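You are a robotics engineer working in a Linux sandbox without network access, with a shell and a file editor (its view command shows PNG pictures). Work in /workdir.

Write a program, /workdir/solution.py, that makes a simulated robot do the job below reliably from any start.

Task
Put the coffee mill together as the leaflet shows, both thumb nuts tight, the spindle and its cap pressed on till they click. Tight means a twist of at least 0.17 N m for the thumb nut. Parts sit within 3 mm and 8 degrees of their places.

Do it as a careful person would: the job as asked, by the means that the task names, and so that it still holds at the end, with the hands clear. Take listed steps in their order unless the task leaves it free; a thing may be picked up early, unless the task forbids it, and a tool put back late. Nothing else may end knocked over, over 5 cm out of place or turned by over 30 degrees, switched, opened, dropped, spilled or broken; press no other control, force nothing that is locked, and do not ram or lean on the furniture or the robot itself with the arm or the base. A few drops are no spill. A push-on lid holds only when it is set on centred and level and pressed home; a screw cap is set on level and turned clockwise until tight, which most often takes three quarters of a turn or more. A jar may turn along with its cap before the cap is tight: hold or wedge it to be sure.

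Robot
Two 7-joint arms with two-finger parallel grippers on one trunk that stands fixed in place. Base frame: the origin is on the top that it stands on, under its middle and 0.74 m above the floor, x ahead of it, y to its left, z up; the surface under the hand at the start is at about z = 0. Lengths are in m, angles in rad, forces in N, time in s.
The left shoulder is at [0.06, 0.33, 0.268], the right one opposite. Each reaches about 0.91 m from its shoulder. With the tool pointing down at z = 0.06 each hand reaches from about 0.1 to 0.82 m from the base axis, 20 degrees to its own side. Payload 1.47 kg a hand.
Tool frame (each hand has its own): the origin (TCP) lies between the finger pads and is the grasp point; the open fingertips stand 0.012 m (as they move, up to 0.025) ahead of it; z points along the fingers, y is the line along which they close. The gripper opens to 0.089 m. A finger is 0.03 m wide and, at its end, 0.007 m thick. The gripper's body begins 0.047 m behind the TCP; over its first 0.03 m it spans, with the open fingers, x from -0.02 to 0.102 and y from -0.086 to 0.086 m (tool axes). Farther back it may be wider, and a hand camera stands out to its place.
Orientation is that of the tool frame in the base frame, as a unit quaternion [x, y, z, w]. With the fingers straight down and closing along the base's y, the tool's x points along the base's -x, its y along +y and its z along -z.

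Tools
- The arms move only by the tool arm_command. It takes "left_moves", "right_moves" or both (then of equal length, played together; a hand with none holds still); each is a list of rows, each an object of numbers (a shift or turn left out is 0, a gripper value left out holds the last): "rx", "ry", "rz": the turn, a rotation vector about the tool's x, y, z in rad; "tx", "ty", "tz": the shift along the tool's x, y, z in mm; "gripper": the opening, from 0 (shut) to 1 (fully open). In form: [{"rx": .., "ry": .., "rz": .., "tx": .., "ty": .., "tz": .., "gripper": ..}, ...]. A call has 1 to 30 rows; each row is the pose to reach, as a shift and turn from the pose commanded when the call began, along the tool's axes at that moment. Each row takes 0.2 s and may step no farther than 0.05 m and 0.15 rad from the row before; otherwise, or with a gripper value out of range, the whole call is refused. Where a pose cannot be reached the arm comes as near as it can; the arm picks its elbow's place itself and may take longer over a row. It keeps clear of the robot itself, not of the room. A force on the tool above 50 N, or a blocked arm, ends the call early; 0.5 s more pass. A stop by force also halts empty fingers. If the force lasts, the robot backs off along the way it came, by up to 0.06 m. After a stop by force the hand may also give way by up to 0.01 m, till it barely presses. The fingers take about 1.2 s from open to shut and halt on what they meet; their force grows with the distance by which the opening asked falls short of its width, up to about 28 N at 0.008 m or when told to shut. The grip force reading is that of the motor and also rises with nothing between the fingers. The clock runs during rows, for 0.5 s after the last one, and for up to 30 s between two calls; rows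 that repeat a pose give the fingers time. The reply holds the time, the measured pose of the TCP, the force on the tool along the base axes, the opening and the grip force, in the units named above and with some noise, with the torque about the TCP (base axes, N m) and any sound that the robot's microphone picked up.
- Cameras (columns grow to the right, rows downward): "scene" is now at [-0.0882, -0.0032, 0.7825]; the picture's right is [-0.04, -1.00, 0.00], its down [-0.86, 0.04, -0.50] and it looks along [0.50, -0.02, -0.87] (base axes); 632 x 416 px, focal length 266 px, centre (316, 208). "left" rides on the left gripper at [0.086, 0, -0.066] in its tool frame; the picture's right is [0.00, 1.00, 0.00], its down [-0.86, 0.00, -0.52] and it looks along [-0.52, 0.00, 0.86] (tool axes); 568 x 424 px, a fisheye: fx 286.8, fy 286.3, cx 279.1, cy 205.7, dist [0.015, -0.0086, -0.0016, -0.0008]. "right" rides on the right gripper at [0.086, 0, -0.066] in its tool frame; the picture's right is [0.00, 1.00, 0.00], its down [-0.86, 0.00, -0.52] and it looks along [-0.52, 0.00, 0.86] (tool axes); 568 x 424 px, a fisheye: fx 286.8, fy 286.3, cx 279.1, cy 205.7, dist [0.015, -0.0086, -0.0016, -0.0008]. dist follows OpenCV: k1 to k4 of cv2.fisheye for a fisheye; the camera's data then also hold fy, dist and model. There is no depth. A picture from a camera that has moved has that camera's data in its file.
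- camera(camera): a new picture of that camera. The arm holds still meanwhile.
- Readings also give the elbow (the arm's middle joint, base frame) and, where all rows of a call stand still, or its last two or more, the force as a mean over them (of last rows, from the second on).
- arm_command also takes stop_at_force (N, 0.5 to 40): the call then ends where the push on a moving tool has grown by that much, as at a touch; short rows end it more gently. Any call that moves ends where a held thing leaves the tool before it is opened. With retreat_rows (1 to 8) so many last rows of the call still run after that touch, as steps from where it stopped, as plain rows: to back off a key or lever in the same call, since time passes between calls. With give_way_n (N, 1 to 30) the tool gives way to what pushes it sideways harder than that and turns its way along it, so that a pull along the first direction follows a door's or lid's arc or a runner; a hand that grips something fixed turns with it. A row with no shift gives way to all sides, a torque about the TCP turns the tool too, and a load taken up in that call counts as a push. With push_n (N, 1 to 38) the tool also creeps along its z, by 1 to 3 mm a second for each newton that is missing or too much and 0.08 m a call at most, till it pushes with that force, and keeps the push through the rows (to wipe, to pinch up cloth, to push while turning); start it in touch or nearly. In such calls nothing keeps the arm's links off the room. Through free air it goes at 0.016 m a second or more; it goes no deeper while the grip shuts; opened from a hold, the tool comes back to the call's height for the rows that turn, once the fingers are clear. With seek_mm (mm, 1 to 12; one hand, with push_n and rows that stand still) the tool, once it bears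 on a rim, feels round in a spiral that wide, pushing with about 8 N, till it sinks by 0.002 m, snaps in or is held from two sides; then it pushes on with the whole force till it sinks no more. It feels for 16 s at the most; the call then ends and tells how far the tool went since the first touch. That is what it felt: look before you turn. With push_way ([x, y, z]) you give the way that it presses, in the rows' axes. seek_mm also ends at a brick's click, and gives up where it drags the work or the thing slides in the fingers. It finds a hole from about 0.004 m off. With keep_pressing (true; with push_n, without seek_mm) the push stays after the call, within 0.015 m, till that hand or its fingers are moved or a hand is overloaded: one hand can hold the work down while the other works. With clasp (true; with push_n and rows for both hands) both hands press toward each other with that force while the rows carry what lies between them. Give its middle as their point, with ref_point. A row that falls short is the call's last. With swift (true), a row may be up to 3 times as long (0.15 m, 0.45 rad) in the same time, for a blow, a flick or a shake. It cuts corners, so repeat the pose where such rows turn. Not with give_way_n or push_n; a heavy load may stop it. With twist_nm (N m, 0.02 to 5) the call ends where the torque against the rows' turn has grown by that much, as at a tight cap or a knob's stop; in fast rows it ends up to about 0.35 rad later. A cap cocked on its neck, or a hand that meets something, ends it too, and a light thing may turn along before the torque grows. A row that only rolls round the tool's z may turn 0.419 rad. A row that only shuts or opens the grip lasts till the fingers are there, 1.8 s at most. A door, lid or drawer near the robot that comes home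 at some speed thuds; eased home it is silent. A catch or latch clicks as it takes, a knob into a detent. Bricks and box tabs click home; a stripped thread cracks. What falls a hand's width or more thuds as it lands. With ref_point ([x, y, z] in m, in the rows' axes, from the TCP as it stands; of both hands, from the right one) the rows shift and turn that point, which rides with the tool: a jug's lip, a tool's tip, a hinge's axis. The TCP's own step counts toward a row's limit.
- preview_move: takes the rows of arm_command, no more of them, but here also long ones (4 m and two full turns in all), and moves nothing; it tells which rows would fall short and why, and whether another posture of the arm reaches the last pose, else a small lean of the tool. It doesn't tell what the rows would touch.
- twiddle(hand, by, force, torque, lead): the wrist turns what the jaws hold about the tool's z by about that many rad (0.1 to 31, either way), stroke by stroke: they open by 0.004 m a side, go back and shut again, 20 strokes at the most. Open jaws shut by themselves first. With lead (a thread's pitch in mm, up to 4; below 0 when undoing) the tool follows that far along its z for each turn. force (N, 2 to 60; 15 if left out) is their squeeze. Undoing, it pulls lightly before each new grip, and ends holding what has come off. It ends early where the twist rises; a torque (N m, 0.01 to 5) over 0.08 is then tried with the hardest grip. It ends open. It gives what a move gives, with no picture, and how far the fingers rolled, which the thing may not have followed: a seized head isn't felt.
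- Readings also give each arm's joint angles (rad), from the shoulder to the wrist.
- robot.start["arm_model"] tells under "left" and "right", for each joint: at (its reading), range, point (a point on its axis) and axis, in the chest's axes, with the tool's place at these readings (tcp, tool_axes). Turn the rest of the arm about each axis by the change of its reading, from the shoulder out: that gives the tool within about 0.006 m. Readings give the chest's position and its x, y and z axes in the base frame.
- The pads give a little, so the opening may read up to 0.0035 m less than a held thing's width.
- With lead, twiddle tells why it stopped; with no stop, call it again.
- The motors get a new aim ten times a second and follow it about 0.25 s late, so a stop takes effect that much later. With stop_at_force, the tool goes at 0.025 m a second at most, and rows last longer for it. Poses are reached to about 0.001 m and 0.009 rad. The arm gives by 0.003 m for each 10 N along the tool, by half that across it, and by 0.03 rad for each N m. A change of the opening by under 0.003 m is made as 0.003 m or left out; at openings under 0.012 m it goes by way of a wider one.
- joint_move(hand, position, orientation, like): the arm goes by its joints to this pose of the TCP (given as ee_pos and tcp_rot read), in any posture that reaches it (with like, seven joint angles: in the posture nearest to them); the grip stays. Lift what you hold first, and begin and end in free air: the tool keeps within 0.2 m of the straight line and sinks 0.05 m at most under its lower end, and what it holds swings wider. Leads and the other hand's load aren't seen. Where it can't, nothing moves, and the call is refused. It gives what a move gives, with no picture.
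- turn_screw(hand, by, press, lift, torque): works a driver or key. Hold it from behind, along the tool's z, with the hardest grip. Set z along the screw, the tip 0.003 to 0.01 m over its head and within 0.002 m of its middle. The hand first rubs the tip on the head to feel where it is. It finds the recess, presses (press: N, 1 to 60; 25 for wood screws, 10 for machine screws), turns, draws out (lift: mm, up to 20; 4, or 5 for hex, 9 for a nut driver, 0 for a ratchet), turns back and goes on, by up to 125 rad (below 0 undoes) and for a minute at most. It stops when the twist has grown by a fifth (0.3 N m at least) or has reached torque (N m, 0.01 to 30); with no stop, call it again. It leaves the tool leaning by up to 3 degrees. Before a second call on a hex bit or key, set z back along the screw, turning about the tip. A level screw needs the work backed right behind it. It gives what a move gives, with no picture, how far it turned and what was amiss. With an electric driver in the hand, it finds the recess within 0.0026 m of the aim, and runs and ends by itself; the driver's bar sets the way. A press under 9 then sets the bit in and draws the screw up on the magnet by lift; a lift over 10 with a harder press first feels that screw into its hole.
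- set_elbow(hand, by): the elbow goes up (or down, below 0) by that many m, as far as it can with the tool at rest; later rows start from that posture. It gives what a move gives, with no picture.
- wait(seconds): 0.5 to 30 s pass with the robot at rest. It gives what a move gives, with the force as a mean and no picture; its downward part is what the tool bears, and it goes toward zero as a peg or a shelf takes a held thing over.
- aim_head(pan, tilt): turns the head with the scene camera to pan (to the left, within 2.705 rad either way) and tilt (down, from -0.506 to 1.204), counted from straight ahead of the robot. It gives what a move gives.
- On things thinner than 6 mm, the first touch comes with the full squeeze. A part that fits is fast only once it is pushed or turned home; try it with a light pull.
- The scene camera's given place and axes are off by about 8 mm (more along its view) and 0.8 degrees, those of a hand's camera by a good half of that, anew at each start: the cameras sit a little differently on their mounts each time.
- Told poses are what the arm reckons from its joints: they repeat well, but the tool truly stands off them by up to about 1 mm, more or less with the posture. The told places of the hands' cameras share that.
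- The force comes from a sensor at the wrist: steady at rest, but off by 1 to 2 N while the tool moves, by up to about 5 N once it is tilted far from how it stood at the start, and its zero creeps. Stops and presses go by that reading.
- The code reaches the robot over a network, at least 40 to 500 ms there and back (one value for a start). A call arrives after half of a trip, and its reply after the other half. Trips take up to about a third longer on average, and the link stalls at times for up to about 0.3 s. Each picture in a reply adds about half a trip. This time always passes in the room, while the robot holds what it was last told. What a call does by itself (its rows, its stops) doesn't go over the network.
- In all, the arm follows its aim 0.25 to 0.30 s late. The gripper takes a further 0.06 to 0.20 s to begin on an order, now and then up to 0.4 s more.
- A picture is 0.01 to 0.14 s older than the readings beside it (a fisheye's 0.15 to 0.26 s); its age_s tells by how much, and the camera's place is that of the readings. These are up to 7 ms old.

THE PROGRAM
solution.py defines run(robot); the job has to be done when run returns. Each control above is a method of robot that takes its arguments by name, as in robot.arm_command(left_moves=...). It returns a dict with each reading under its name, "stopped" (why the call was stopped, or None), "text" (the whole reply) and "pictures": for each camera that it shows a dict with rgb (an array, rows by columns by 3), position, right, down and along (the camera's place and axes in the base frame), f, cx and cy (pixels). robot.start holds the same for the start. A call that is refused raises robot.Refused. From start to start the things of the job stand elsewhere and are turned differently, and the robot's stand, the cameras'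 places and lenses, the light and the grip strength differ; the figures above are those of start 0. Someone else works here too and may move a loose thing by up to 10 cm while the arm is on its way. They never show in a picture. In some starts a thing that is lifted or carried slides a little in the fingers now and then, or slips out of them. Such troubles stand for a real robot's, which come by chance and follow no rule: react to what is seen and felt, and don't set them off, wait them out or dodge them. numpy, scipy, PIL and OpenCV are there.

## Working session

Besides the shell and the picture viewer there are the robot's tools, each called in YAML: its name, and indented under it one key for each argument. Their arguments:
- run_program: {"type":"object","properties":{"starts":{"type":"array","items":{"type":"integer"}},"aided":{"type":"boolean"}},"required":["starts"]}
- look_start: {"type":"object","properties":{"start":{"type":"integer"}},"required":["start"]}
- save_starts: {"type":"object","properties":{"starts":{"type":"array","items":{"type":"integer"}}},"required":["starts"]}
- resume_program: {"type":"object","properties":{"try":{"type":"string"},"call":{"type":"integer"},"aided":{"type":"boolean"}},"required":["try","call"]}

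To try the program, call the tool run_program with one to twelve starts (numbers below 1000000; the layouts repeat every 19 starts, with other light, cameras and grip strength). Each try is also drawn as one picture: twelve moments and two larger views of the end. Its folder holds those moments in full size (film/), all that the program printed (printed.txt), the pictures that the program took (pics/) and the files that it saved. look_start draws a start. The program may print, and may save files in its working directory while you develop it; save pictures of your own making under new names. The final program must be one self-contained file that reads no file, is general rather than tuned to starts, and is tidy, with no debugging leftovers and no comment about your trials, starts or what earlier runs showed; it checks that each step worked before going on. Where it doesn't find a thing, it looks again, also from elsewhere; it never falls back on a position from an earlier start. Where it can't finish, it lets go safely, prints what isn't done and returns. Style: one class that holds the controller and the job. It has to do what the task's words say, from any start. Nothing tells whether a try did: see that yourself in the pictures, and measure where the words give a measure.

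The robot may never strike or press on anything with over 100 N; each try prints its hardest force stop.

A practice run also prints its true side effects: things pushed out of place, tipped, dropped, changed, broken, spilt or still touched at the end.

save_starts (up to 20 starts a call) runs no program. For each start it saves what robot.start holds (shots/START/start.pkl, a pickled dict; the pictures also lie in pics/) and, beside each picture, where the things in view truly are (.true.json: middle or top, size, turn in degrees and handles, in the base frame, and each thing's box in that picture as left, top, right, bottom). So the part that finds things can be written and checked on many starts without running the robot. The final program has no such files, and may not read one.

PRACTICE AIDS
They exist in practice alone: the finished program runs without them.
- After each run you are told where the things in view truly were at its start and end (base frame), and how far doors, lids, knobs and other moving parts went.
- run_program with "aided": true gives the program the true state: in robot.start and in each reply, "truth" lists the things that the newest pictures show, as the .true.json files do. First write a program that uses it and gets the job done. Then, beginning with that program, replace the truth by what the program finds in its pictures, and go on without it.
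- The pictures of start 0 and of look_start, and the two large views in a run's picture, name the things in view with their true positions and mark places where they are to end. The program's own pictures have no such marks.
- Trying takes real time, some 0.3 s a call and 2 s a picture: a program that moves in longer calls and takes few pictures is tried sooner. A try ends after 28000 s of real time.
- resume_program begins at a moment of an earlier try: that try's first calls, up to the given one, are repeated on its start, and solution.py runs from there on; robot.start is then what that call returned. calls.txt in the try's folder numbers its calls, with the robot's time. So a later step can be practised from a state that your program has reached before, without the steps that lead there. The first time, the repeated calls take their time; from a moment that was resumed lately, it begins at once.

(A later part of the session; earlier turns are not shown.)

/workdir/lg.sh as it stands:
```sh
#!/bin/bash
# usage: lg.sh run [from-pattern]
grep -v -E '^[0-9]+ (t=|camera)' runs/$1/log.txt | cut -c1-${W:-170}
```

View /workdir/v/a.png

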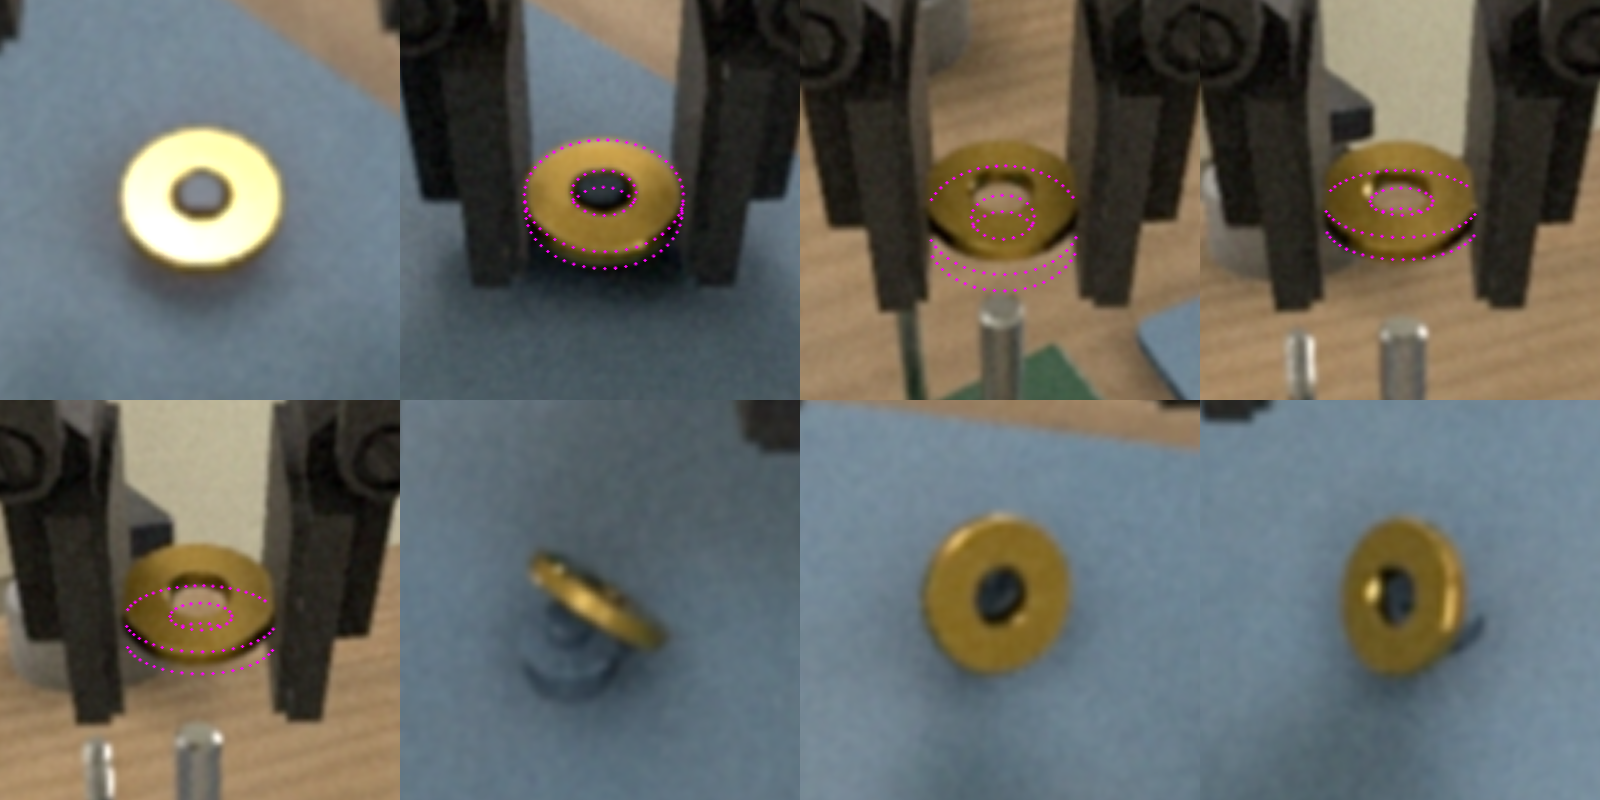

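```bash
cd /workdir && for s in 49 55 56 59 65; do echo == $s; grep Trouble runs/030_start$s/log.txt | cut -c1-130; done; echo == 52; ./lg.sh 030_start52 | grep -v "poke\|TRUE hold\|grasp off\|  case \|seated\|twiddled" | cut -c1-150 | sed -n 8,75p
```

```text
== 49
Trouble at 354 s, with the cone: the fingers did not close on the cone.
== 55
Trouble at 233 s, with the drawer: the drawer slipped out of the fingers.
Trouble at 430 s, with the drawer: the drawer would not go in.
Trouble at 634 s, with the ring: the ring slipped out of the fingers.
Trouble at 900 s, with the bridge: something is in the way of the bridge.
Trouble at 1582 s, with the crank: the crank slipped out of the fingers.
== 56
Trouble at 200 s, with the drawer: the drawer slipped out of the fingers.
== 59
Trouble at 294 s, with the spindle: the spindle would not go on.
Trouble at 312 s, with the spindle: the spindle would not go on.
Trouble at 331 s, with the spindle: the spindle would not go on.
== 65
Trouble at 178 s, with the drawer: no way for the arm.
== 52
--- checkpoint drawer after call 66 t 127.6
  inspected [('drawer', 0.74, 10), ('drawer', 0.75, 10), ('drawer', 0.74, 10)]
    TRUE drawer [0.214, 0.343, 0.024] tilt 10 | believed [[213.7, 342.6, 22.6]]
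  plan drawer | drawer None left 14 22.0 5.8
  located drawer [0.28 0.27 0.52] 0.74 0.75
Trouble at 196 s, with the drawer: something is in the way of the drawer.
  inspected [('drawer', 0.74, 10), ('drawer', 0.74, 10), ('drawer', 0.74, 10)]
    TRUE drawer [0.214, 0.343, 0.024] tilt 10 | believed [[213.4, 342.5, 22.4]]
  plan drawer | drawer None left -14 22.0 5.8
  located drawer [-0.12  0.27  0.48] 0.85 0.74
Trouble at 233 s, with the drawer: something is in the way of the drawer.
  inspected [('drawer', 0.76, 10), ('drawer', 0.76, 10), ('drawer', 0.76, 10)]
    TRUE drawer [0.214, 0.343, 0.024] tilt 10 | believed [[213.5, 342.5, 23.3]]
  plan drawer | drawer None left -55 24.625000000000004 6.2
  located drawer [-0.14  0.47  0.2 ] 0.73 0.76
Trouble at 267 s, with the drawer: something is in the way of the drawer.
  inspected [('drawer', 0.74, 10), ('drawer', 0.74, 10), ('drawer', 0.74, 10)]
    TRUE drawer [0.214, 0.343, 0.024] tilt 10 | believed [[213.5, 342.2, 22.8]]
  plan drawer | drawer None left 45 31.625 6.8
Trouble at 310 s, with the drawer: no way for the arm.
  dragged [-24.62   4.34   0.  ] [-24.28   4.21  -0.97]
  inspected [('drawer', 0.34, 0), ('drawer', 0.75, 0), ('drawer', 0.75, 0)]
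    TRUE drawer [0.201, 0.344, 0.019] tilt 0 | believed [[200.7, 344.3, 19.0]]
  plan drawer | drawer None left 25 26.083333333333336 3.8
  located drawer [ 0.97 -0.03 -0.  ] 0.71 0.75
Trouble at 381 s, with the drawer: the drawer slipped out of the fingers.
  known [('collar', 0.99, 0), ('ring', 0.79, 15)] missing []
  inspected [('drawer', 0.78, 0), ('drawer', 0.78, 0), ('drawer', 0.78, 0)]
    TRUE drawer [0.553, 0.405, 0.019] tilt 0 | believed [[552.1, 405.0, 19.0]]
  plan drawer | drawer drawer left 0 26.083333333333336 0.7
  located drawer [ 0.34  0.07 -0.  ] 0.73 0.78
  in hand [-0.22  0.38 -0.6  -0.57  0.  ] [ 0.14  0.4  -0.87 -0.79  0.  ] -0.01 0.0
  in 0.1 0 0 43.3 [-0.45 -0.57 -1.4 ]
  in 0.1 -0.8 0 43.5 [-0.01 -0.95  0.5 ]
  in 0.1 0.8 0 55.5 [-0.16  0.16 -1.4 ]
  in 0.1 0 1.5 -0.1 [-0.22  0.03 -1.1 ]
  pushed -0.3 [ 1.   0.7 -0.6]
--- checkpoint spindle after call 222 t 484.8
  plan spindle | spindle spindle left 0 81.5 0.4
  located spindle [ 0.67 -0.32 -0.  ] 0.74 0.68
  in hand [ 0.25 -0.22 -0.08  0.01  0.  ] [-25.42  -0.12   1.46  18.04   0.  ] 0.01 0.08
Trouble at 558 s, with the spindle: the spindle would not go on.
  in hand [-0.3  -0.19  0.03  0.06  0.  ] [  4.95  -0.04 -11.26  -3.09   0.  ] 0.07 -0.14
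Trouble at 582 s, with the spindle: the spindle would not go on.
  in hand [-0.31 -0.17  0.15 -0.05 -0.  ] [  4.62  -0.   -11.29  -2.91   0.  ] 0.1 -0.15
Trouble at 600 s, with the spindle: the spindle would not go on.
  inspected [('spindle', 0.14, 0), ('spindle', 0.19, 0), ('spindle', 0.73, 0), ('spindle', 0.15, 90)]
    TRUE spindle [0.547, 0.384, 0.055] tilt 0 | believed [[547.4, 384.3, 54.7]]
  plan spindle | spindle spindle left 0 81.5 0.4
  located spindle [-0.71 -0.17 -0.  ] 0.83 0.73
  in hand [ 0.47 -0.18  0.07 -0.24 -0.  ] [ 0.7  -0.19  0.03 -0.49 -0.  ] -0.01 0.0
  pressed 18 True [ 1.6 -3.7 -3.2]
--- checkpoint cone after call 343 t 669.3
  plan cone | cone cone left 14 20.900000000000002 2.1
  located cone [ 0.35 -0.18 -0.  ] 0.9 1.01
Trouble at 690 s, with the cone: the cone slipped out of the fingers.
  known [('collar', 0.99, 0), ('ring', 0.79, 15)] missing []
  inspected [('cone', 0.8, 0), ('cone', 0.8, 0), ('cone', 0.26, 25)]
    TRUE cone [0.425, 0.414, 0.012] tilt 0 | believed [[424.8, 414.3, 11.9]]
  plan cone | cone cone left 14 20.900000000000002 2.1
  located cone [ 0.04 -0.02 -0.  ] 0.89 0.8
  in hand [-0.05 -0.44 -0.26 -0.16 -0.  ] [-0.73 -0.41 -0.99 -1.9  -0.  ] 0.05 0.01
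--- checkpoint ring after call 393 t 763.6
  inspected [('ring', 0.78, 15), ('ring', 0.76, 14), ('ring', 0.78, 15)]
    TRUE ring [0.213, 0.119, 0.018] tilt 15 | believed [[213.0, 119.1, 16.3]]
  plan ring | ring ring left 14 19.337500000000002 2.8
  located ring [-0.01 -0.03  0.01] 0.03 0.78
Trouble at 816 s, with the ring: the ring is no longer where it was.
```

```bash
cd /workdir && ls && wc -l src/*.py && cat ed.py build.py
```

```text
__pycache__
build.py
camlib.py
dev.py
dev_full.py
dev_tip.py
devrun.py
dimfit.py
ed.py
fallback_028.py
final.py
gfit.py
joined.py
layouts.pkl
lg.sh
lib.py
mklay.py
pics
runs
shots
solution.py
src
src_bak1
src_bak2
src_bak3
src_bak4
src_bak5
src_bak6
start0
sv.py
t_45.py
t_45b.py
t_49.py
t_a.py
t_b2.py
t_bias.py
t_bias2.py
t_board.py
t_c.py
t_cal.py
t_cal2.py
t_case.py
t_col.py
t_cov.py
t_cr2.py
t_cr3.py
t_crank.py
t_det.py
t_dims.py
t_dims2.py
t_end.py
t_flip.py
t_flip2.py
t_flip3.py
t_grip.py
t_h.py
t_h2.py
t_h3.py
t_ik.py
t_keep.py
t_l2.py
t_land.py
t_leaf.py
t_ly.py
t_map.py
t_mast.py
t_mem.py
t_oa.py
t_open.py
t_p.py
t_park.py
t_pics.py
t_plan.py
t_poke.py
t_poke2.py
t_r.py
t_rel.py
t_rest.py
t_ring.py
t_room.py
t_scene.py
t_seat.py
t_sl.py
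t_sl2.py
t_sp.py
t_st.py
t_st2.py
t_stable.py
t_v.py
t_wall.py
t_why.py
t_why2.py
t_x.py
tidy.py
tl.py
v
   100 src/a_head.py
   120 src/b_shapes.py
   120 src/c_parts.py
   164 src/d_vision.py
    65 src/d_zcolour.py
   109 src/e_arm.py
   119 src/f_space.py
    77 src/f_zgrips.py
   320 src/g_motion.py
   123 src/h_find.py
   200 src/i_parts.py
    84 src/j_search.py
   176 src/k_handle.py
   481 src/l_work.py
  2258 total
def sub(f,a,b):
    f='/workdir/src/'+f+'.py' if '.' not in f else f
    s=open(f).read(); assert s.count(a)==1,(f,a,s.count(a)); open(f,'w').write(s.replace(a,b))
import glob,re,sys,ast
DOC='''"""Puts a coffee mill together with two arms, as its leaflet shows.

The head's camera finds the table and the case, the hands' cameras find the parts. Each part is then
taken in a grip that suits both where it lies and where it is to sit, is lowered onto its seat by feel
and is checked there. Parts that slip, or that someone moves, are sought again.

Lengths are in millimetres and angles in radians; a pose is a 4 x 4 matrix in the robot's base frame.
"""

'''
fs=sorted(glob.glob('/workdir/src/[a-y]_*.py')); out=DOC
for k,f in enumerate(fs):
    s=''.join(l for l in open(f) if not re.match(r'\s*print\("  ',l)).strip('\n')+'\n'
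    out+=('' if k==0 else '\n' if s.startswith('    ') else '\n\n')+s
out+='\n\ndef run(robot):\n    MillAssembler(robot).assemble()\n'
open('/workdir/final.py','w').write(out)
tree=ast.parse(out)
for n,l in enumerate(out.split('\n'),1):
    if len(l)>120: print('long',n,len(l),l[:90])
# unused names
names=[x.id for x in ast.walk(tree) if isinstance(x,ast.Name) and isinstance(x.ctx,ast.Load)]+[x.attr for x in ast.walk(tree) if isinstance(x,ast.Attribute) and isinstance(x.ctx,ast.Load)]
for x in ast.walk(tree):
    if isinstance(x,ast.FunctionDef):
        if x.name not in names and x.name not in('run','__init__'): print('unused def',x.name)
        loads={y.id for y in ast.walk(x) if isinstance(y,ast.Name) and isinstance(y.ctx,ast.Load)}
        for v in {y.id for y in ast.walk(x) if isinstance(y,ast.Name) and isinstance(y.ctx,ast.Store)}|{a.arg for a in x.args.args}:
            if v not in loads and v not in('_','self'): print('unused local',x.name,v)
    if isinstance(x,ast.Call) and getattr(x.func,'id','')=='Record':
        for k in x.keywords:
            if k.arg and k.arg not in names: print('unused field',k.arg)
    if isinstance(x,ast.Attribute) and isinstance(x.ctx,ast.Store) and x.attr not in names: print('unused attr',x.attr)
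for x in tree.body:
    if isinstance(x,ast.Assign):
        for y in ast.walk(x):
            if isinstance(y,ast.Name) and isinstance(y.ctx,ast.Store) and y.id not in names: print('unused global',y.id)
print(out.count('\n'),'lines; prints:',out.count('print('))
```

```bash
cd /workdir && cat src/l_work.py
```

```text
    # ------------------------------------------------------------ taking and setting down

    def locate(self, part, view):
        """Brings a part's pose up to date from the view before the grip; tells whether it is still there."""
        thing, before = SHAPES[part.kind], part.pose
        about = 1e-4 if thing.round else 0.05
        if part.level:
            shifts = grid(1 if part.kind == "spindle" else 3, 1)
            scores = rating([view], part.kind, before, shifts, 1.0) - 0.01 * length(shifts)
            part.pose = fit([view], thing, shifted(before, shifts[np.argmax(scores)]), sliding(2, about), (3, 2)).pose
        else:
            part.pose = fit([view, *part.views], thing, before, [2, 2, 2, 0.1, 0.1, about], (3, 2)).pose
        score = rating([view], part.kind, part.pose)[0]
        part.pose = part.pose if part.level else self.rested(part.kind, part.pose)
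        off = step_between(before, part.pose)
        print("  located", part.kind, off[:3], round(score, 2), round(part.score, 2))
        return score > min(0.45, 0.45 * part.score) and length(off[:3]) < 3.5 and length(off[3:]) < 0.1

    def close_in(self, hand, goal):
        """Comes down to goal, slowly at the end; tells whether nothing was in the way."""
        if self.glide(hand, shifted(goal, 30 * EZ)):
            self.follow(hand, [shifted(goal, h * EZ) for h in (25, 20, 15, 11, 7, 3.5, 0)], stop_at_force=6)
        return self.is_at(hand, goal, 1.8)

    def take(self, part, plan, step):
        """Picks a part up, to fit it in a step or, with none, to set it aside."""
        hand, width = plan.hand, plan.grip.width
        self.set_fingers(hand, plan.pick.opening)
        self.travel(hand, plan.pick.first, [plan.pick.goal])
        part.sure = False
        if not self.locate(part, self.look(hand)):
            self.lose(part)
            raise Trouble("the " + part.kind + " is no longer where it was")
        goal = part.pose @ plan.pick.turn @ plan.grip.pose
        if not self.close_in(hand, goal):
            self.barred.append((hand, goal))
            raise Trouble("something is in the way of the " + part.kind)
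        self.set_fingers(hand, 0)
        off = step_between(goal, self.tool(hand))
        print("  grasp off", off[:3], "opening", round(self.opening(hand), 1), width)
        if not width - 3 < self.opening(hand) < width + 2.5:
            self.set_fingers(hand, plan.pick.opening)
            self.doubt(part)
            raise Trouble("the fingers did not close on the " + part.kind)
        self.lose(part)
        held = self.held[hand] = Record(
            kind=part.kind, grip=plan.grip, hold=inverse(plan.grip.pose @ pose(off[:3] * [1, 0, 1])),
            exact=part.level, origin=part.pose @ plan.pick.turn, step=step, spot=plan.spot, tries=0)
        held.view = self.look(hand)
        if not self.lift(hand, 55, 14):
            raise Trouble("the " + part.kind + " caught on something")

    def refit_hold(self, hand, view):
        """Sees how the part truly sits between the fingers; tells whether it has slid or swung in them."""
        held = self.held[hand]
        thing, pivot, T = SHAPES[held.kind], held.grip.pivot, view.tool @ held.hold
        about = 0.04 if held.kind == "crank" else 1e-4
        slack = [0.8, 0.5, 0.4, 1e-4, 0.008, about] if held.exact else [1.5, 0.5, 1, 1e-4, 0.03, about]
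        near = fit([view], thing, T, slack, (4, 3, 2), pivot=pivot).pose
        shifts = (grid((1 if held.exact else 5, 7), 1)[:, [0, 2, 1]] - 5 * EZ) @ (T @ pivot)[:3, :3].T
        swings = [T @ pivot @ spin(a * DEG * EY) @ inverse(pivot) for a in (0, -4, 4, -8, 8, -13, 13, -18, 18)]
        rough = best_match([view], thing, swings, shifts, 1.0)
        far = fit([view], thing, rough, [1, 0.5, 2, 1e-4, 0.05, about], (3, 2, 2), pivot=pivot).pose
        holds = inverse(view.tool) @ np.array([near, far])
        now, at_first = (np.diff([rating([v], held.kind, v.tool @ H)[0] for H in holds])[0] for v in (view, held.view))
        print("  in hand", *[step_between(T, F)[[0, 1, 2, 4, 5]] * [1, 1, 1, 57, 57] for F in (near, far)], round(now, 2), round(at_first, 2))
        slid = at_first < 0.05 and now > (0.1 if held.tries > 1 else 0.15 + 0.5 * abs(step_between(T, far)[4]))
        if slid:
            held.hold, held.exact, held.view = holds[1], False, view
            held.grip = Record(**{**vars(held.grip), "pose": inverse(held.hold)})
        else:
            step = step_between(held.hold, holds[0])
            trust = np.clip(length(step[:3]) / 2 - 0.3, 0.25, 1) if held.exact else 1
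            held.hold = nudged(held.hold, trust * step)
        return slid

    def lower(self, hand, goal, rims=(0,), up=EZ, force=3.0, beyond=3.0, pace=1.3):
        """Goes down to goal and a little beyond, slowly near the rims, till it touches; gives the height left."""
        def height():
            return (self.tool(hand) - goal)[:3, 3] @ up

        heights = [height()]
        while heights[-1] > -beyond:
            heights.append(heights[-1] - (pace if any(-3.5 < heights[-1] - rim < 6 for rim in rims) else 3.5))
        self.follow(hand, [shifted(goal, h * up) for h in heights[1:]], stop_at_force=force)
        return height()

    def let_go(self, hand, opening, rise):
        self.held[hand] = None
        self.set_fingers(hand, opening)
        self.lift(hand, rise)

    def put_away(self, hand):
        """Sets whatever a hand holds down on a free spot, as near to upright as can be, or else where it was."""
        held = self.held[hand]
        part = Record(kind=held.kind, pose=self.tool(hand) @ held.hold, score=0.0, views=[], level=False, sure=False)
        tilts = *rest_tilts(held.kind, held.grip.from_below), 180 * held.grip.from_below
        spots = [spot for spot in (held.spot, *self.free_spots(part)) if spot is not None]
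        sites = [self.rest_site(hand, part, spot, tilt) for tilt, spot in itertools.product(tilts, spots)]
        sites.append(self.upright_site(hand, held.kind, shifted(held.origin, 3 * EZ), 45, (12, 6), turns=[np.eye(4)]))
        for site in sites:
            stance = self.stance(site, held.grip)
            if stance:
                self.travel(hand, stance.first, [stance.goal])
                self.lower(hand, site.pose @ stance.turn @ inverse(held.hold), (-3, 3), force=2.5, beyond=7)
                part.pose = self.tool(hand) @ held.hold
                self.loose.append(part)
                self.set_aside.add(part.kind)
                return self.let_go(hand, stance.opening, 50)
        raise Trouble("there is no free spot for the " + held.kind)

    def drag_out(self, part):
        """Draws a part that no grip gets at into the open, under the shut fingertips; tells whether it could."""
        things = self.things([part])
        touches = [T for T in fingertips_at(top_of(part))
                   if clearance(hand_body(0), line(T, shifted(T, 45 * EZ)), things, 2) >= 2]
        for shift in self.drags(part)[:8]:
            free = [T for T in touches if clearance(hand_body(0), line(T, shifted(T, shift)), things, 2) >= 2]
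            with suppress(NoWay):
                hand, k = self.approach([[shifted(T, by) for by in (45 * EZ, 10 * EZ, shift)] for T in free], 0)
                part.sure = False
                if self.lower(hand, free[k], (0, 4), beyond=5) > -4.5:
                    self.lift(hand, -2, 1)
                    self.glide(hand, shifted(self.tool(hand), shift), 5, stop_at_force=12)
                    part.pose = shifted(part.pose, (self.tool(hand) - free[k])[:3, 3] * [1, 1, 0])
                print("  dragged", shift, self.tool(hand)[:3, 3] - free[k][:3, 3])
                self.lift(hand, 45)
                return True
        return False

    # ------------------------------------------------------------ fitting parts to the case

    def mill_solids(self, hand, view, without=()):
        """The parts on the case and in the hand, which may hide things from a view."""
        held = self.held[hand]
        solids = [s for o in self.mill(without)[1:] for s in o.solids]
        return solids + (placed(SHAPES[held.kind].solids, view.tool @ held.hold) if held else [])

    def refit_case(self, hand, view):
        found = fit([view], SHAPES["case"], self.case, sliding(2, 0.01), (4, 2, 2), self.mill_solids(hand, view))
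        print("  case", step_between(self.case, found.pose)[[0, 1, 5]] * [1, 1, 57], round(found.support, 2))
        if found.support < 0.28:
            self.case_in_doubt = True
            raise Trouble("the case is not where it was")
        self.case = found.pose

    def find_case_again(self):
        views = self.look_round(self.case[:3, 3] + 60 * EZ, 330, 22, 2)
        if not views:
            raise Trouble("no place to look at the case from")
        poses = [self.case @ spin(EZ * a * DEG) for a in range(-44, 45, 4)]
        rough = best_match(views, SHAPES["case"], poses, grid(110, 4), 1.5)
        self.case = fit(views, SHAPES["case"], rough, sliding(4, 0.05), (4, 3, 2)).pose
        self.case_in_doubt = False

    def fit_crank(self, views, others):
        """Finds which way the crank points, as it turns freely on the spindle."""
        droop = BARE_DROOP if "cap" in self.to_do() else CAPPED_DROOP
        poses = [self.case @ hanging_crank(a * DEG, droop) for a in range(-40, 41, 2)]
        rough = best_match(views, SHAPES["crank"], poses, np.zeros((1, 3)), 1.0)
        return fit(views, SHAPES["crank"], rough, [0.3, 0.3, 0.5, 1e-4, 0.01, 0.04], (3, 2), others, HUB)

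    def feel_in(self, hand, name, goal, up, spread):
        """Lowers the held part to goal, and tells whether it is on.

        Where the part rubs it is pushed a little harder, and a round one may slide the rest of the
        way by itself. Where it lands on a rim it is tried again where the hole most likely is. The
        grip goes gently, since the crank levers on the cap.
        """
        across = unit(goal[:3, 1] - (goal[:3, 1] @ up) * up)
        axes = np.c_[np.cross(across, up), across, up]
        rims, (force, pace) = STEPS[name].rims, (2.5, 0.8) if name == "grip" else (3.0, 1.3)

        def place():
            return (self.tool(hand) - goal)[:3, 3] @ axes

        aim, landings, left, pushes, undone = np.zeros(3), [], 0, 0, self.to_do()
        for _ in range(16):
            left = self.lower(hand, shifted(goal, axes @ aim), [*rims, left], up, force, pace=pace)
            print("  poke", aim[:2], place()[:2], round(left, 1), self.force(hand) @ axes, self.snapped)
            if left < 4 or self.snapped and name in PRESSES:
                return True
            if left > rims[0] + 4 or self.to_do() != undone or self.is_barred(hand, goal):
                break
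            if pushes > 2 and left < rims[-2] - 7:
                return SHAPES[STEPS[name].kind].round
            if left < rims[0] and np.abs(rims[:-1] - left).min() > 3.6 and pushes < 3:
                self.glide(hand, shifted(self.tool(hand), -min(8, left - 1) * up), pace, stop_at_force=2.2 * force)
                aim, pushes = place() * [1, 1, 0], pushes + 1
                continue
            landings = [(a, p) for a, p in landings if abs(p[2] - left) < 4.5] + [(aim, place())]
            aim = likely_hole(*map(np.array, zip(*landings)), spread)
            self.follow(hand, [shifted(goal, axes @ (place() + 2 * EZ)),
                               shifted(goal, axes @ (aim + (left + 4) * EZ))], stop_at_force=5)
        return False

    def press(self, hand, forces):
        """Pushes straight down, harder each time, till something clicks home."""
        for force in forces:
            if not self.snapped:
                self.lift(hand, -4 - 0.4 * force, 0.8, stop_at_force=force)
                print("  pressed", force, self.snapped, self.force(hand))

    def thread_on(self, hand, name, stance):
        """Brings the held part down onto its seat and lets it go there."""
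        held, way = self.held[hand], STEPS[name].way

        def goal(height=0.0):
            return self.seat(name) @ pose(height * EZ) @ stance.turn @ inverse(held.hold)

        self.travel(hand, goal(way + HOVER), [goal()])
        view = self.look(hand)
        self.refit_case(hand, view)
        if self.refit_hold(hand, view):
            return
        if name == "grip":
            crank = self.fit_crank([view], self.mill_solids(hand, view, ["crank"]))
            print("  crank", step_between(self.case @ hanging_crank(0, CAPPED_DROOP), crank.pose) * [1, 1, 1, 57, 57, 57], round(crank.support, 2))
            self.built["crank"].pose = inverse(self.case) @ crank.pose
        self.snapped = False
        self.follow(hand, [goal(way + h) for h in (15, 11, 7)], stop_at_force=5)
        up = self.seat(name)[:3, 2]
        on = self.feel_in(hand, name, goal(), up, held.tries * (1 if held.exact else 1.5))
        if on and name in PRESSES:
            self.press(hand, PRESSES[name])
            on = self.snapped or name in self.set_aside
        if not on:
            left = (self.tool(hand) - goal())[:3, 3] @ up
            self.glide(hand, shifted(self.tool(hand), max(way + HOVER - left, 18) * up), 10)
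            raise Trouble("the " + held.kind + " would not go on")
        clicked = self.snapped
        self.last_seen[held.kind] = self.seat(name)[:3, 3]
        tips = apply(held.grip.pose, [(x, 0, tip_reach(stance.opening)) for x in (-15, 15)])[:, 2].min()
        self.let_go(hand, stance.opening, max(way + 10, SHAPES[held.kind].hull[:, 2].max() - tips + 20))
        if self.check_seat(name, [self.look(hand)]) and name in PRESSES:
            self.built[name].home = clicked

    def check_seat(self, name, views):
        """Takes a part as built in if the views show it on its seat, and tells whether they do."""
        kind, seat = STEPS[name].kind, self.seat(name)
        others = [s for o in self.mill() for s in o.solids]
        if name == "crank":
            found = self.fit_crank(views, others)
            seat = found.pose
        else:
            about = 1e-4 if SHAPES[kind].round else 0.03
            found = fit(views, SHAPES[kind], seat, [0.7, 0.7, 1, 0.01, 0.01, about], (4, 3, 2), others)
        print("  seated", step_between(self.seat(name), found.pose)[[0, 1, 2, 4, 5]] * [1, 1, 1, 57, 57], round(found.support, 2), found.count)
        if found.support > 0.3:
            self.built[name] = Record(kind=kind, pose=inverse(self.case) @ seat, home=kind not in (*PRESSES, "nut"))
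        return found.support > 0.3

    def slide_drawer_in(self, hand, stance):
        """Sets the drawer's far edge on the case's ledge, slides it half in and lets it go."""
        held, edge = self.held[hand], pose(SHAPES["drawer"].hull[:, 0].max() * EX)

        def goal(out, up, aside=0.0):
            dip = np.interp(out, (ALL_OUT - 35, ALL_OUT - 18), (0, 1.5 * DEG))
            return self.drawer_at(out, up, aside) @ edge @ spin(dip * EY) @ inverse(edge) @ inverse(held.hold)

        self.travel(hand, goal(ALL_OUT, 45), [goal(HALF_OUT, 0)])
        view = self.look(hand)
        self.refit_case(hand, view)
        if self.refit_hold(hand, view):
            return
        self.follow(hand, [goal(ALL_OUT, up) for up in (38, 31, 24, 17, 12)], stop_at_force=5)
        floor = self.lower(hand, goal(ALL_OUT, 0), beyond=4)
        if floor > 9:
            self.barred.append((hand, goal(HALF_OUT, 0)))
            raise Trouble("the drawer does not come down to its ledge")
        floor = 0 if floor < -3.5 else floor
        for up, aside in ((0, 0), (-0.8, 0), (0.8, 0), (0, 1.5), (0, -1.5)):
            self.follow(hand, [goal(ALL_OUT + 2, floor + up + 2, aside), goal(ALL_OUT, floor + up, aside)])
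            outs = [*np.arange(ALL_OUT - 2, ALL_OUT - 17, -2), *np.linspace(ALL_OUT - 20, HALF_OUT, 10)]
            out = ALL_OUT
            for force in (5, 8, 10):
                self.follow(hand, [goal(o, floor + up, aside) for o in outs if o < out], stop_at_force=force)
                out = (goal(0, 0) - self.tool(hand))[:3, 3] @ self.case[:3, 1]
                print("  in", round(floor, 1), up, aside, round(out - HALF_OUT, 1), self.force(hand) @ self.case[:3, :3])
                if out < HALF_OUT + 12:
                    self.built["drawer"] = Record(kind="drawer", home=False,
                                                  pose=inverse(self.case) @ self.drawer_at(out))
                    return self.let_go(hand, stance.opening, 45)
                if out > ALL_OUT - 16:
                    break
            self.glide(hand, goal(ALL_OUT, floor + up, aside), 8)
        self.lift(hand, 45)
        raise Trouble("the drawer would not go in")

    def deliver(self, hand):
        """Fits the held part in; one that is in the way or will not go in this grip is set down."""
        held = self.held[hand]
        patience = 2 if abs(held.grip.lean) > 30 else 3
        stance = held.step and held.tries < patience and self.stance(self.place_site(hand, held.step), held.grip)
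        held.tries += 1
        if not stance:
            self.put_away(hand)
        elif held.step == "drawer":
            self.slide_drawer_in(hand, stance)
        else:
            self.thread_on(hand, held.step, stance)

    # ------------------------------------------------------------ pushing, pressing and screwing home

    def approach(self, ways, opening):
        """Takes a free hand to the start of the easiest of several ways; gives the hand and the way's number."""
        options = []
        for hand in HANDS:
            obstacles = self.obstacles(hand)
            for k, way in enumerate([] if self.held[hand] else ways):
                free = clearance(hand_body(opening), way[:2], obstacles, 3) >= 3
                plan = free and self.posture(hand, way, obstacles)
                if plan:
                    change = 0.3 * length(plan.joints - self.joints(hand)) + 0.5 * angle_between(way[0][:3, 2], -EZ)
                    options.append((plan.cost + change + (hand != self.busy), hand, k))
        if not options:
            raise NoWay("no hand gets there")
        _, hand, k = min(options)
        self.rise(hand)
        self.set_fingers(hand, opening)
        self.travel(hand, ways[k][0], ways[k][1:])
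        return hand, k

    def push_drawer_home(self):
        """Pushes the drawer's knob with shut fingers till the drawer stops."""
        drawer, inward = self.built["drawer"], self.case[:3, 1]
        out = STEPS["drawer"].pose[1, 3] - drawer.pose[1, 3] + 9

        def pusher(axes, out, up=0.0):
            points = hand_body(0).points @ axes.T
            height = 21 - points[:, 2].min()
            front = (points[points[:, 2] + height < 36] @ inward).max()
            knob = apply(self.drawer_at(out), SHAPES["drawer"].hull[:, 0].min() * EX)
            return pose(knob * [1, 1, 0] - front * inward + (height + up) * EZ, axes)

        choices = [tool_axes(heading_of(inward) + a * DEG, lean * DEG) for a, lean in (
            (0, 0), (180, 0), (90, 0), (-90, 0), (0, -20), (180, 20), (0, 14), (180, -14), (0, 30), (180, -30))]
        choices = [axes for axes in choices if clearance(hand_body(0), [pusher(axes, -2)], self.mill(["drawer"])) > 4]
        hand, k = self.approach([[pusher(axes, out, 45), pusher(axes, out), pusher(axes, 0)] for axes in choices], 0)
        axes = choices[k]
        if not self.close_in(hand, pusher(axes, out)):
            drawer.pose = shifted(drawer.pose, -10 * EY)
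            raise Trouble("something is in the way of the drawer's knob")
        for force in (4, 9):
            if out > 2.5:
                outs = np.linspace(out - 3, -8, int(out / 3) + 3)
                self.follow(hand, [pusher(axes, o) for o in outs], stop_at_force=force)
                out = (pusher(axes, 0) - self.tool(hand))[:3, 3] @ inward
                print("  pushed", round(out, 1), self.force(hand))
        drawer.pose = shifted(STEPS["drawer"].pose, -out * EY)
        self.follow(hand, [pusher(axes, out + 8, up) for up in (0, 25, 60)])
        if not -6.5 < out < 3:
            raise Trouble("the drawer did not go home")
        drawer.pose = STEPS["drawer"].pose

    def over(self, name, height, opening):
        """Brings a free hand over a built part; gives it and its pose with the fingertips at a height on the part."""
        def goal(heading):
            at = apply(self.case @ self.built[name].pose, height * EZ)
            return pose(at + tip_reach(min(opening, 24)) * EZ, tool_axes(heading * DEG))

        hand, k = self.approach([[shifted(goal(a), h * EZ) for h in (45, 25, 0)] for a in range(0, 360, 15)], opening)
        self.refit_case(hand, self.look(hand))
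        return hand, goal(15 * k)

    def press_from_above(self):
        """Presses the spindle's top, or the cap on it, with shut fingers till it clicks."""
        name = "cap" if "cap" in self.built else "spindle"
        hand, goal = self.over(name, SHAPES[name].hull[:, 2].max(), 0)
        self.snapped = False
        self.glide(hand, shifted(goal, 20 * EZ), 12)
        self.lower(hand, goal, (0, 6))
        self.press(hand, (22, 32))
        left = (self.tool(hand) - goal)[2, 3]
        print("  on top", left)
        self.lift(hand, 30)
        if left < -4:
            del self.built[name]
            raise Trouble("the " + name + " is not in its place")
        if left > 2 and not self.snapped:
            raise Trouble("the " + name + " did not click")

    def screw(self, name, turns):
        """Turns a thumb nut down its post by so many turns or till it is tight; tells whether it is."""
        nut = self.built[name]
        hand, goal = self.over(name, 5, 38)
        if not self.close_in(hand, goal):
            raise Trouble("something is in the way of the thumb nut")
        self.set_fingers(hand, 0)
        if abs(self.opening(hand) - WAISTS["nut"][0]) > 3:
            del self.built[name]
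            self.let_go(hand, 38, 45)
            raise Trouble("the thumb nut is not on its post")
        angle, twist = 2 * np.pi * turns, 0.0
        while angle > 0.2 and twist < 0.8 * TIGHT:
            reply = self.call("twiddle", hand=hand, by=float(min(angle, 31)), torque=TIGHT, lead=PITCH)
            rolled, why = reply.get("fingers rolled", 0.0), str(reply["stopped"])
            angle -= max(rolled, 1.0)
            nut.pose[2, 3] = max(nut.pose[2, 3] - PITCH * rolled / (2 * np.pi), NUT_DOWN)
            twist = TIGHT if "torque asked" in why else max(map(float, re.findall(r"([\d.]+) N m", why)), default=0)
            print("  twiddled", name, rolled, reply["strokes"], reply["stopped"], round(nut.pose[2, 3], 2))
        tight = twist >= 0.8 * TIGHT
        if tight and nut.pose[2, 3] > NUT_DOWN + 2.5:
            self.call("twiddle", hand=hand, by=-2 * np.pi, lead=-PITCH)
            nut.pose[2, 3], tight = nut.pose[2, 3] + PITCH, False
        self.let_go(hand, 38, 45)
        return tight

    def drive_home(self, name):
        """Makes a part that is in its place fast. The nuts are drawn up in turn, so that the bridge stays level."""
        if name == "drawer":
            self.push_drawer_home()
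        elif name in PRESSES:
            self.press_from_above()
        elif name == "first nut":
            self.screw(name, (self.built[name].pose[2, 3] - NUT_DOWN - 0.6) / PITCH)
        elif not all(self.screw(nut, 8) for nut in (name, "first nut", name)):
            raise Trouble("a thumb nut did not get tight")
        self.built[name].home = True

    # ------------------------------------------------------------ the job

    def advance(self, name):
        """Does the next thing that a step needs while its part is loose: a search, a closer look or a grip."""
        kind, seat = STEPS[name].kind, self.seat(name)[:3, 3]
        if kind in self.missing() and length((self.last_seen.get(kind, seat + 99) - seat)[:2]) < 30:
            if self.check_seat(name, self.look_round(seat + 10 * EZ, 170, 45, 2)):
                return
        part = self.fetch(name)
        if not part.sure:
            return self.inspect(part)
        for mover, plan, step in self.moves(name, part):
            if not mover.sure:
                return self.inspect(mover)
            if plan:
                print("  plan", name, "|", mover.kind, step, plan.hand, plan.grip.lean, plan.grip.pivot[2, 3], round(plan.cost, 1))
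                return self.take(mover, plan, step)
        self.barred.clear()
        if part.score < 0.5 or not self.drag_out(part):
            self.doubt(part)
            raise Trouble("no grip was found for the " + kind)

    def to_do(self):
        return [name for name in STEPS if name not in self.built or not self.built[name].home]

    def work_on(self, name):
        holder = next((hand for hand in HANDS if self.held[hand]), None)
        if self.unseen:
            self.survey()
        elif self.case_in_doubt:
            self.find_case_again()
        elif holder:
            self.deliver(holder)
        elif name in self.built:
            self.drive_home(name)
        else:
            self.advance(name)

    def assemble(self):
        """Works through the leaflet's steps, getting over troubles on the way, and says what is left undone."""
        efforts, troubles = Counter(), Counter()
        while self.to_do():
            name = self.to_do()[0]
            efforts[name] += 1
            if efforts[name] > 50 or troubles[name] > 15:
                break
            if efforts[name] == 1:
                self.barred.clear()
            try:
                self.work_on(name)
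            except (Trouble, ValueError) as trouble:
                troubles[name] += 1
                print(f"Trouble at {self.now['time_s']:.0f} s, with the {name}: {trouble}.")
                with suppress(Trouble):
                    self.rise(self.busy)
        for hand, _ in itertools.product(HANDS, range(2)):
            with suppress(Trouble):
                if self.held[hand]:
                    self.put_away(hand)
                self.park(hand)
        print("Not done: " + ", ".join(self.to_do()) if self.to_do() else "The coffee mill is put together.")
```

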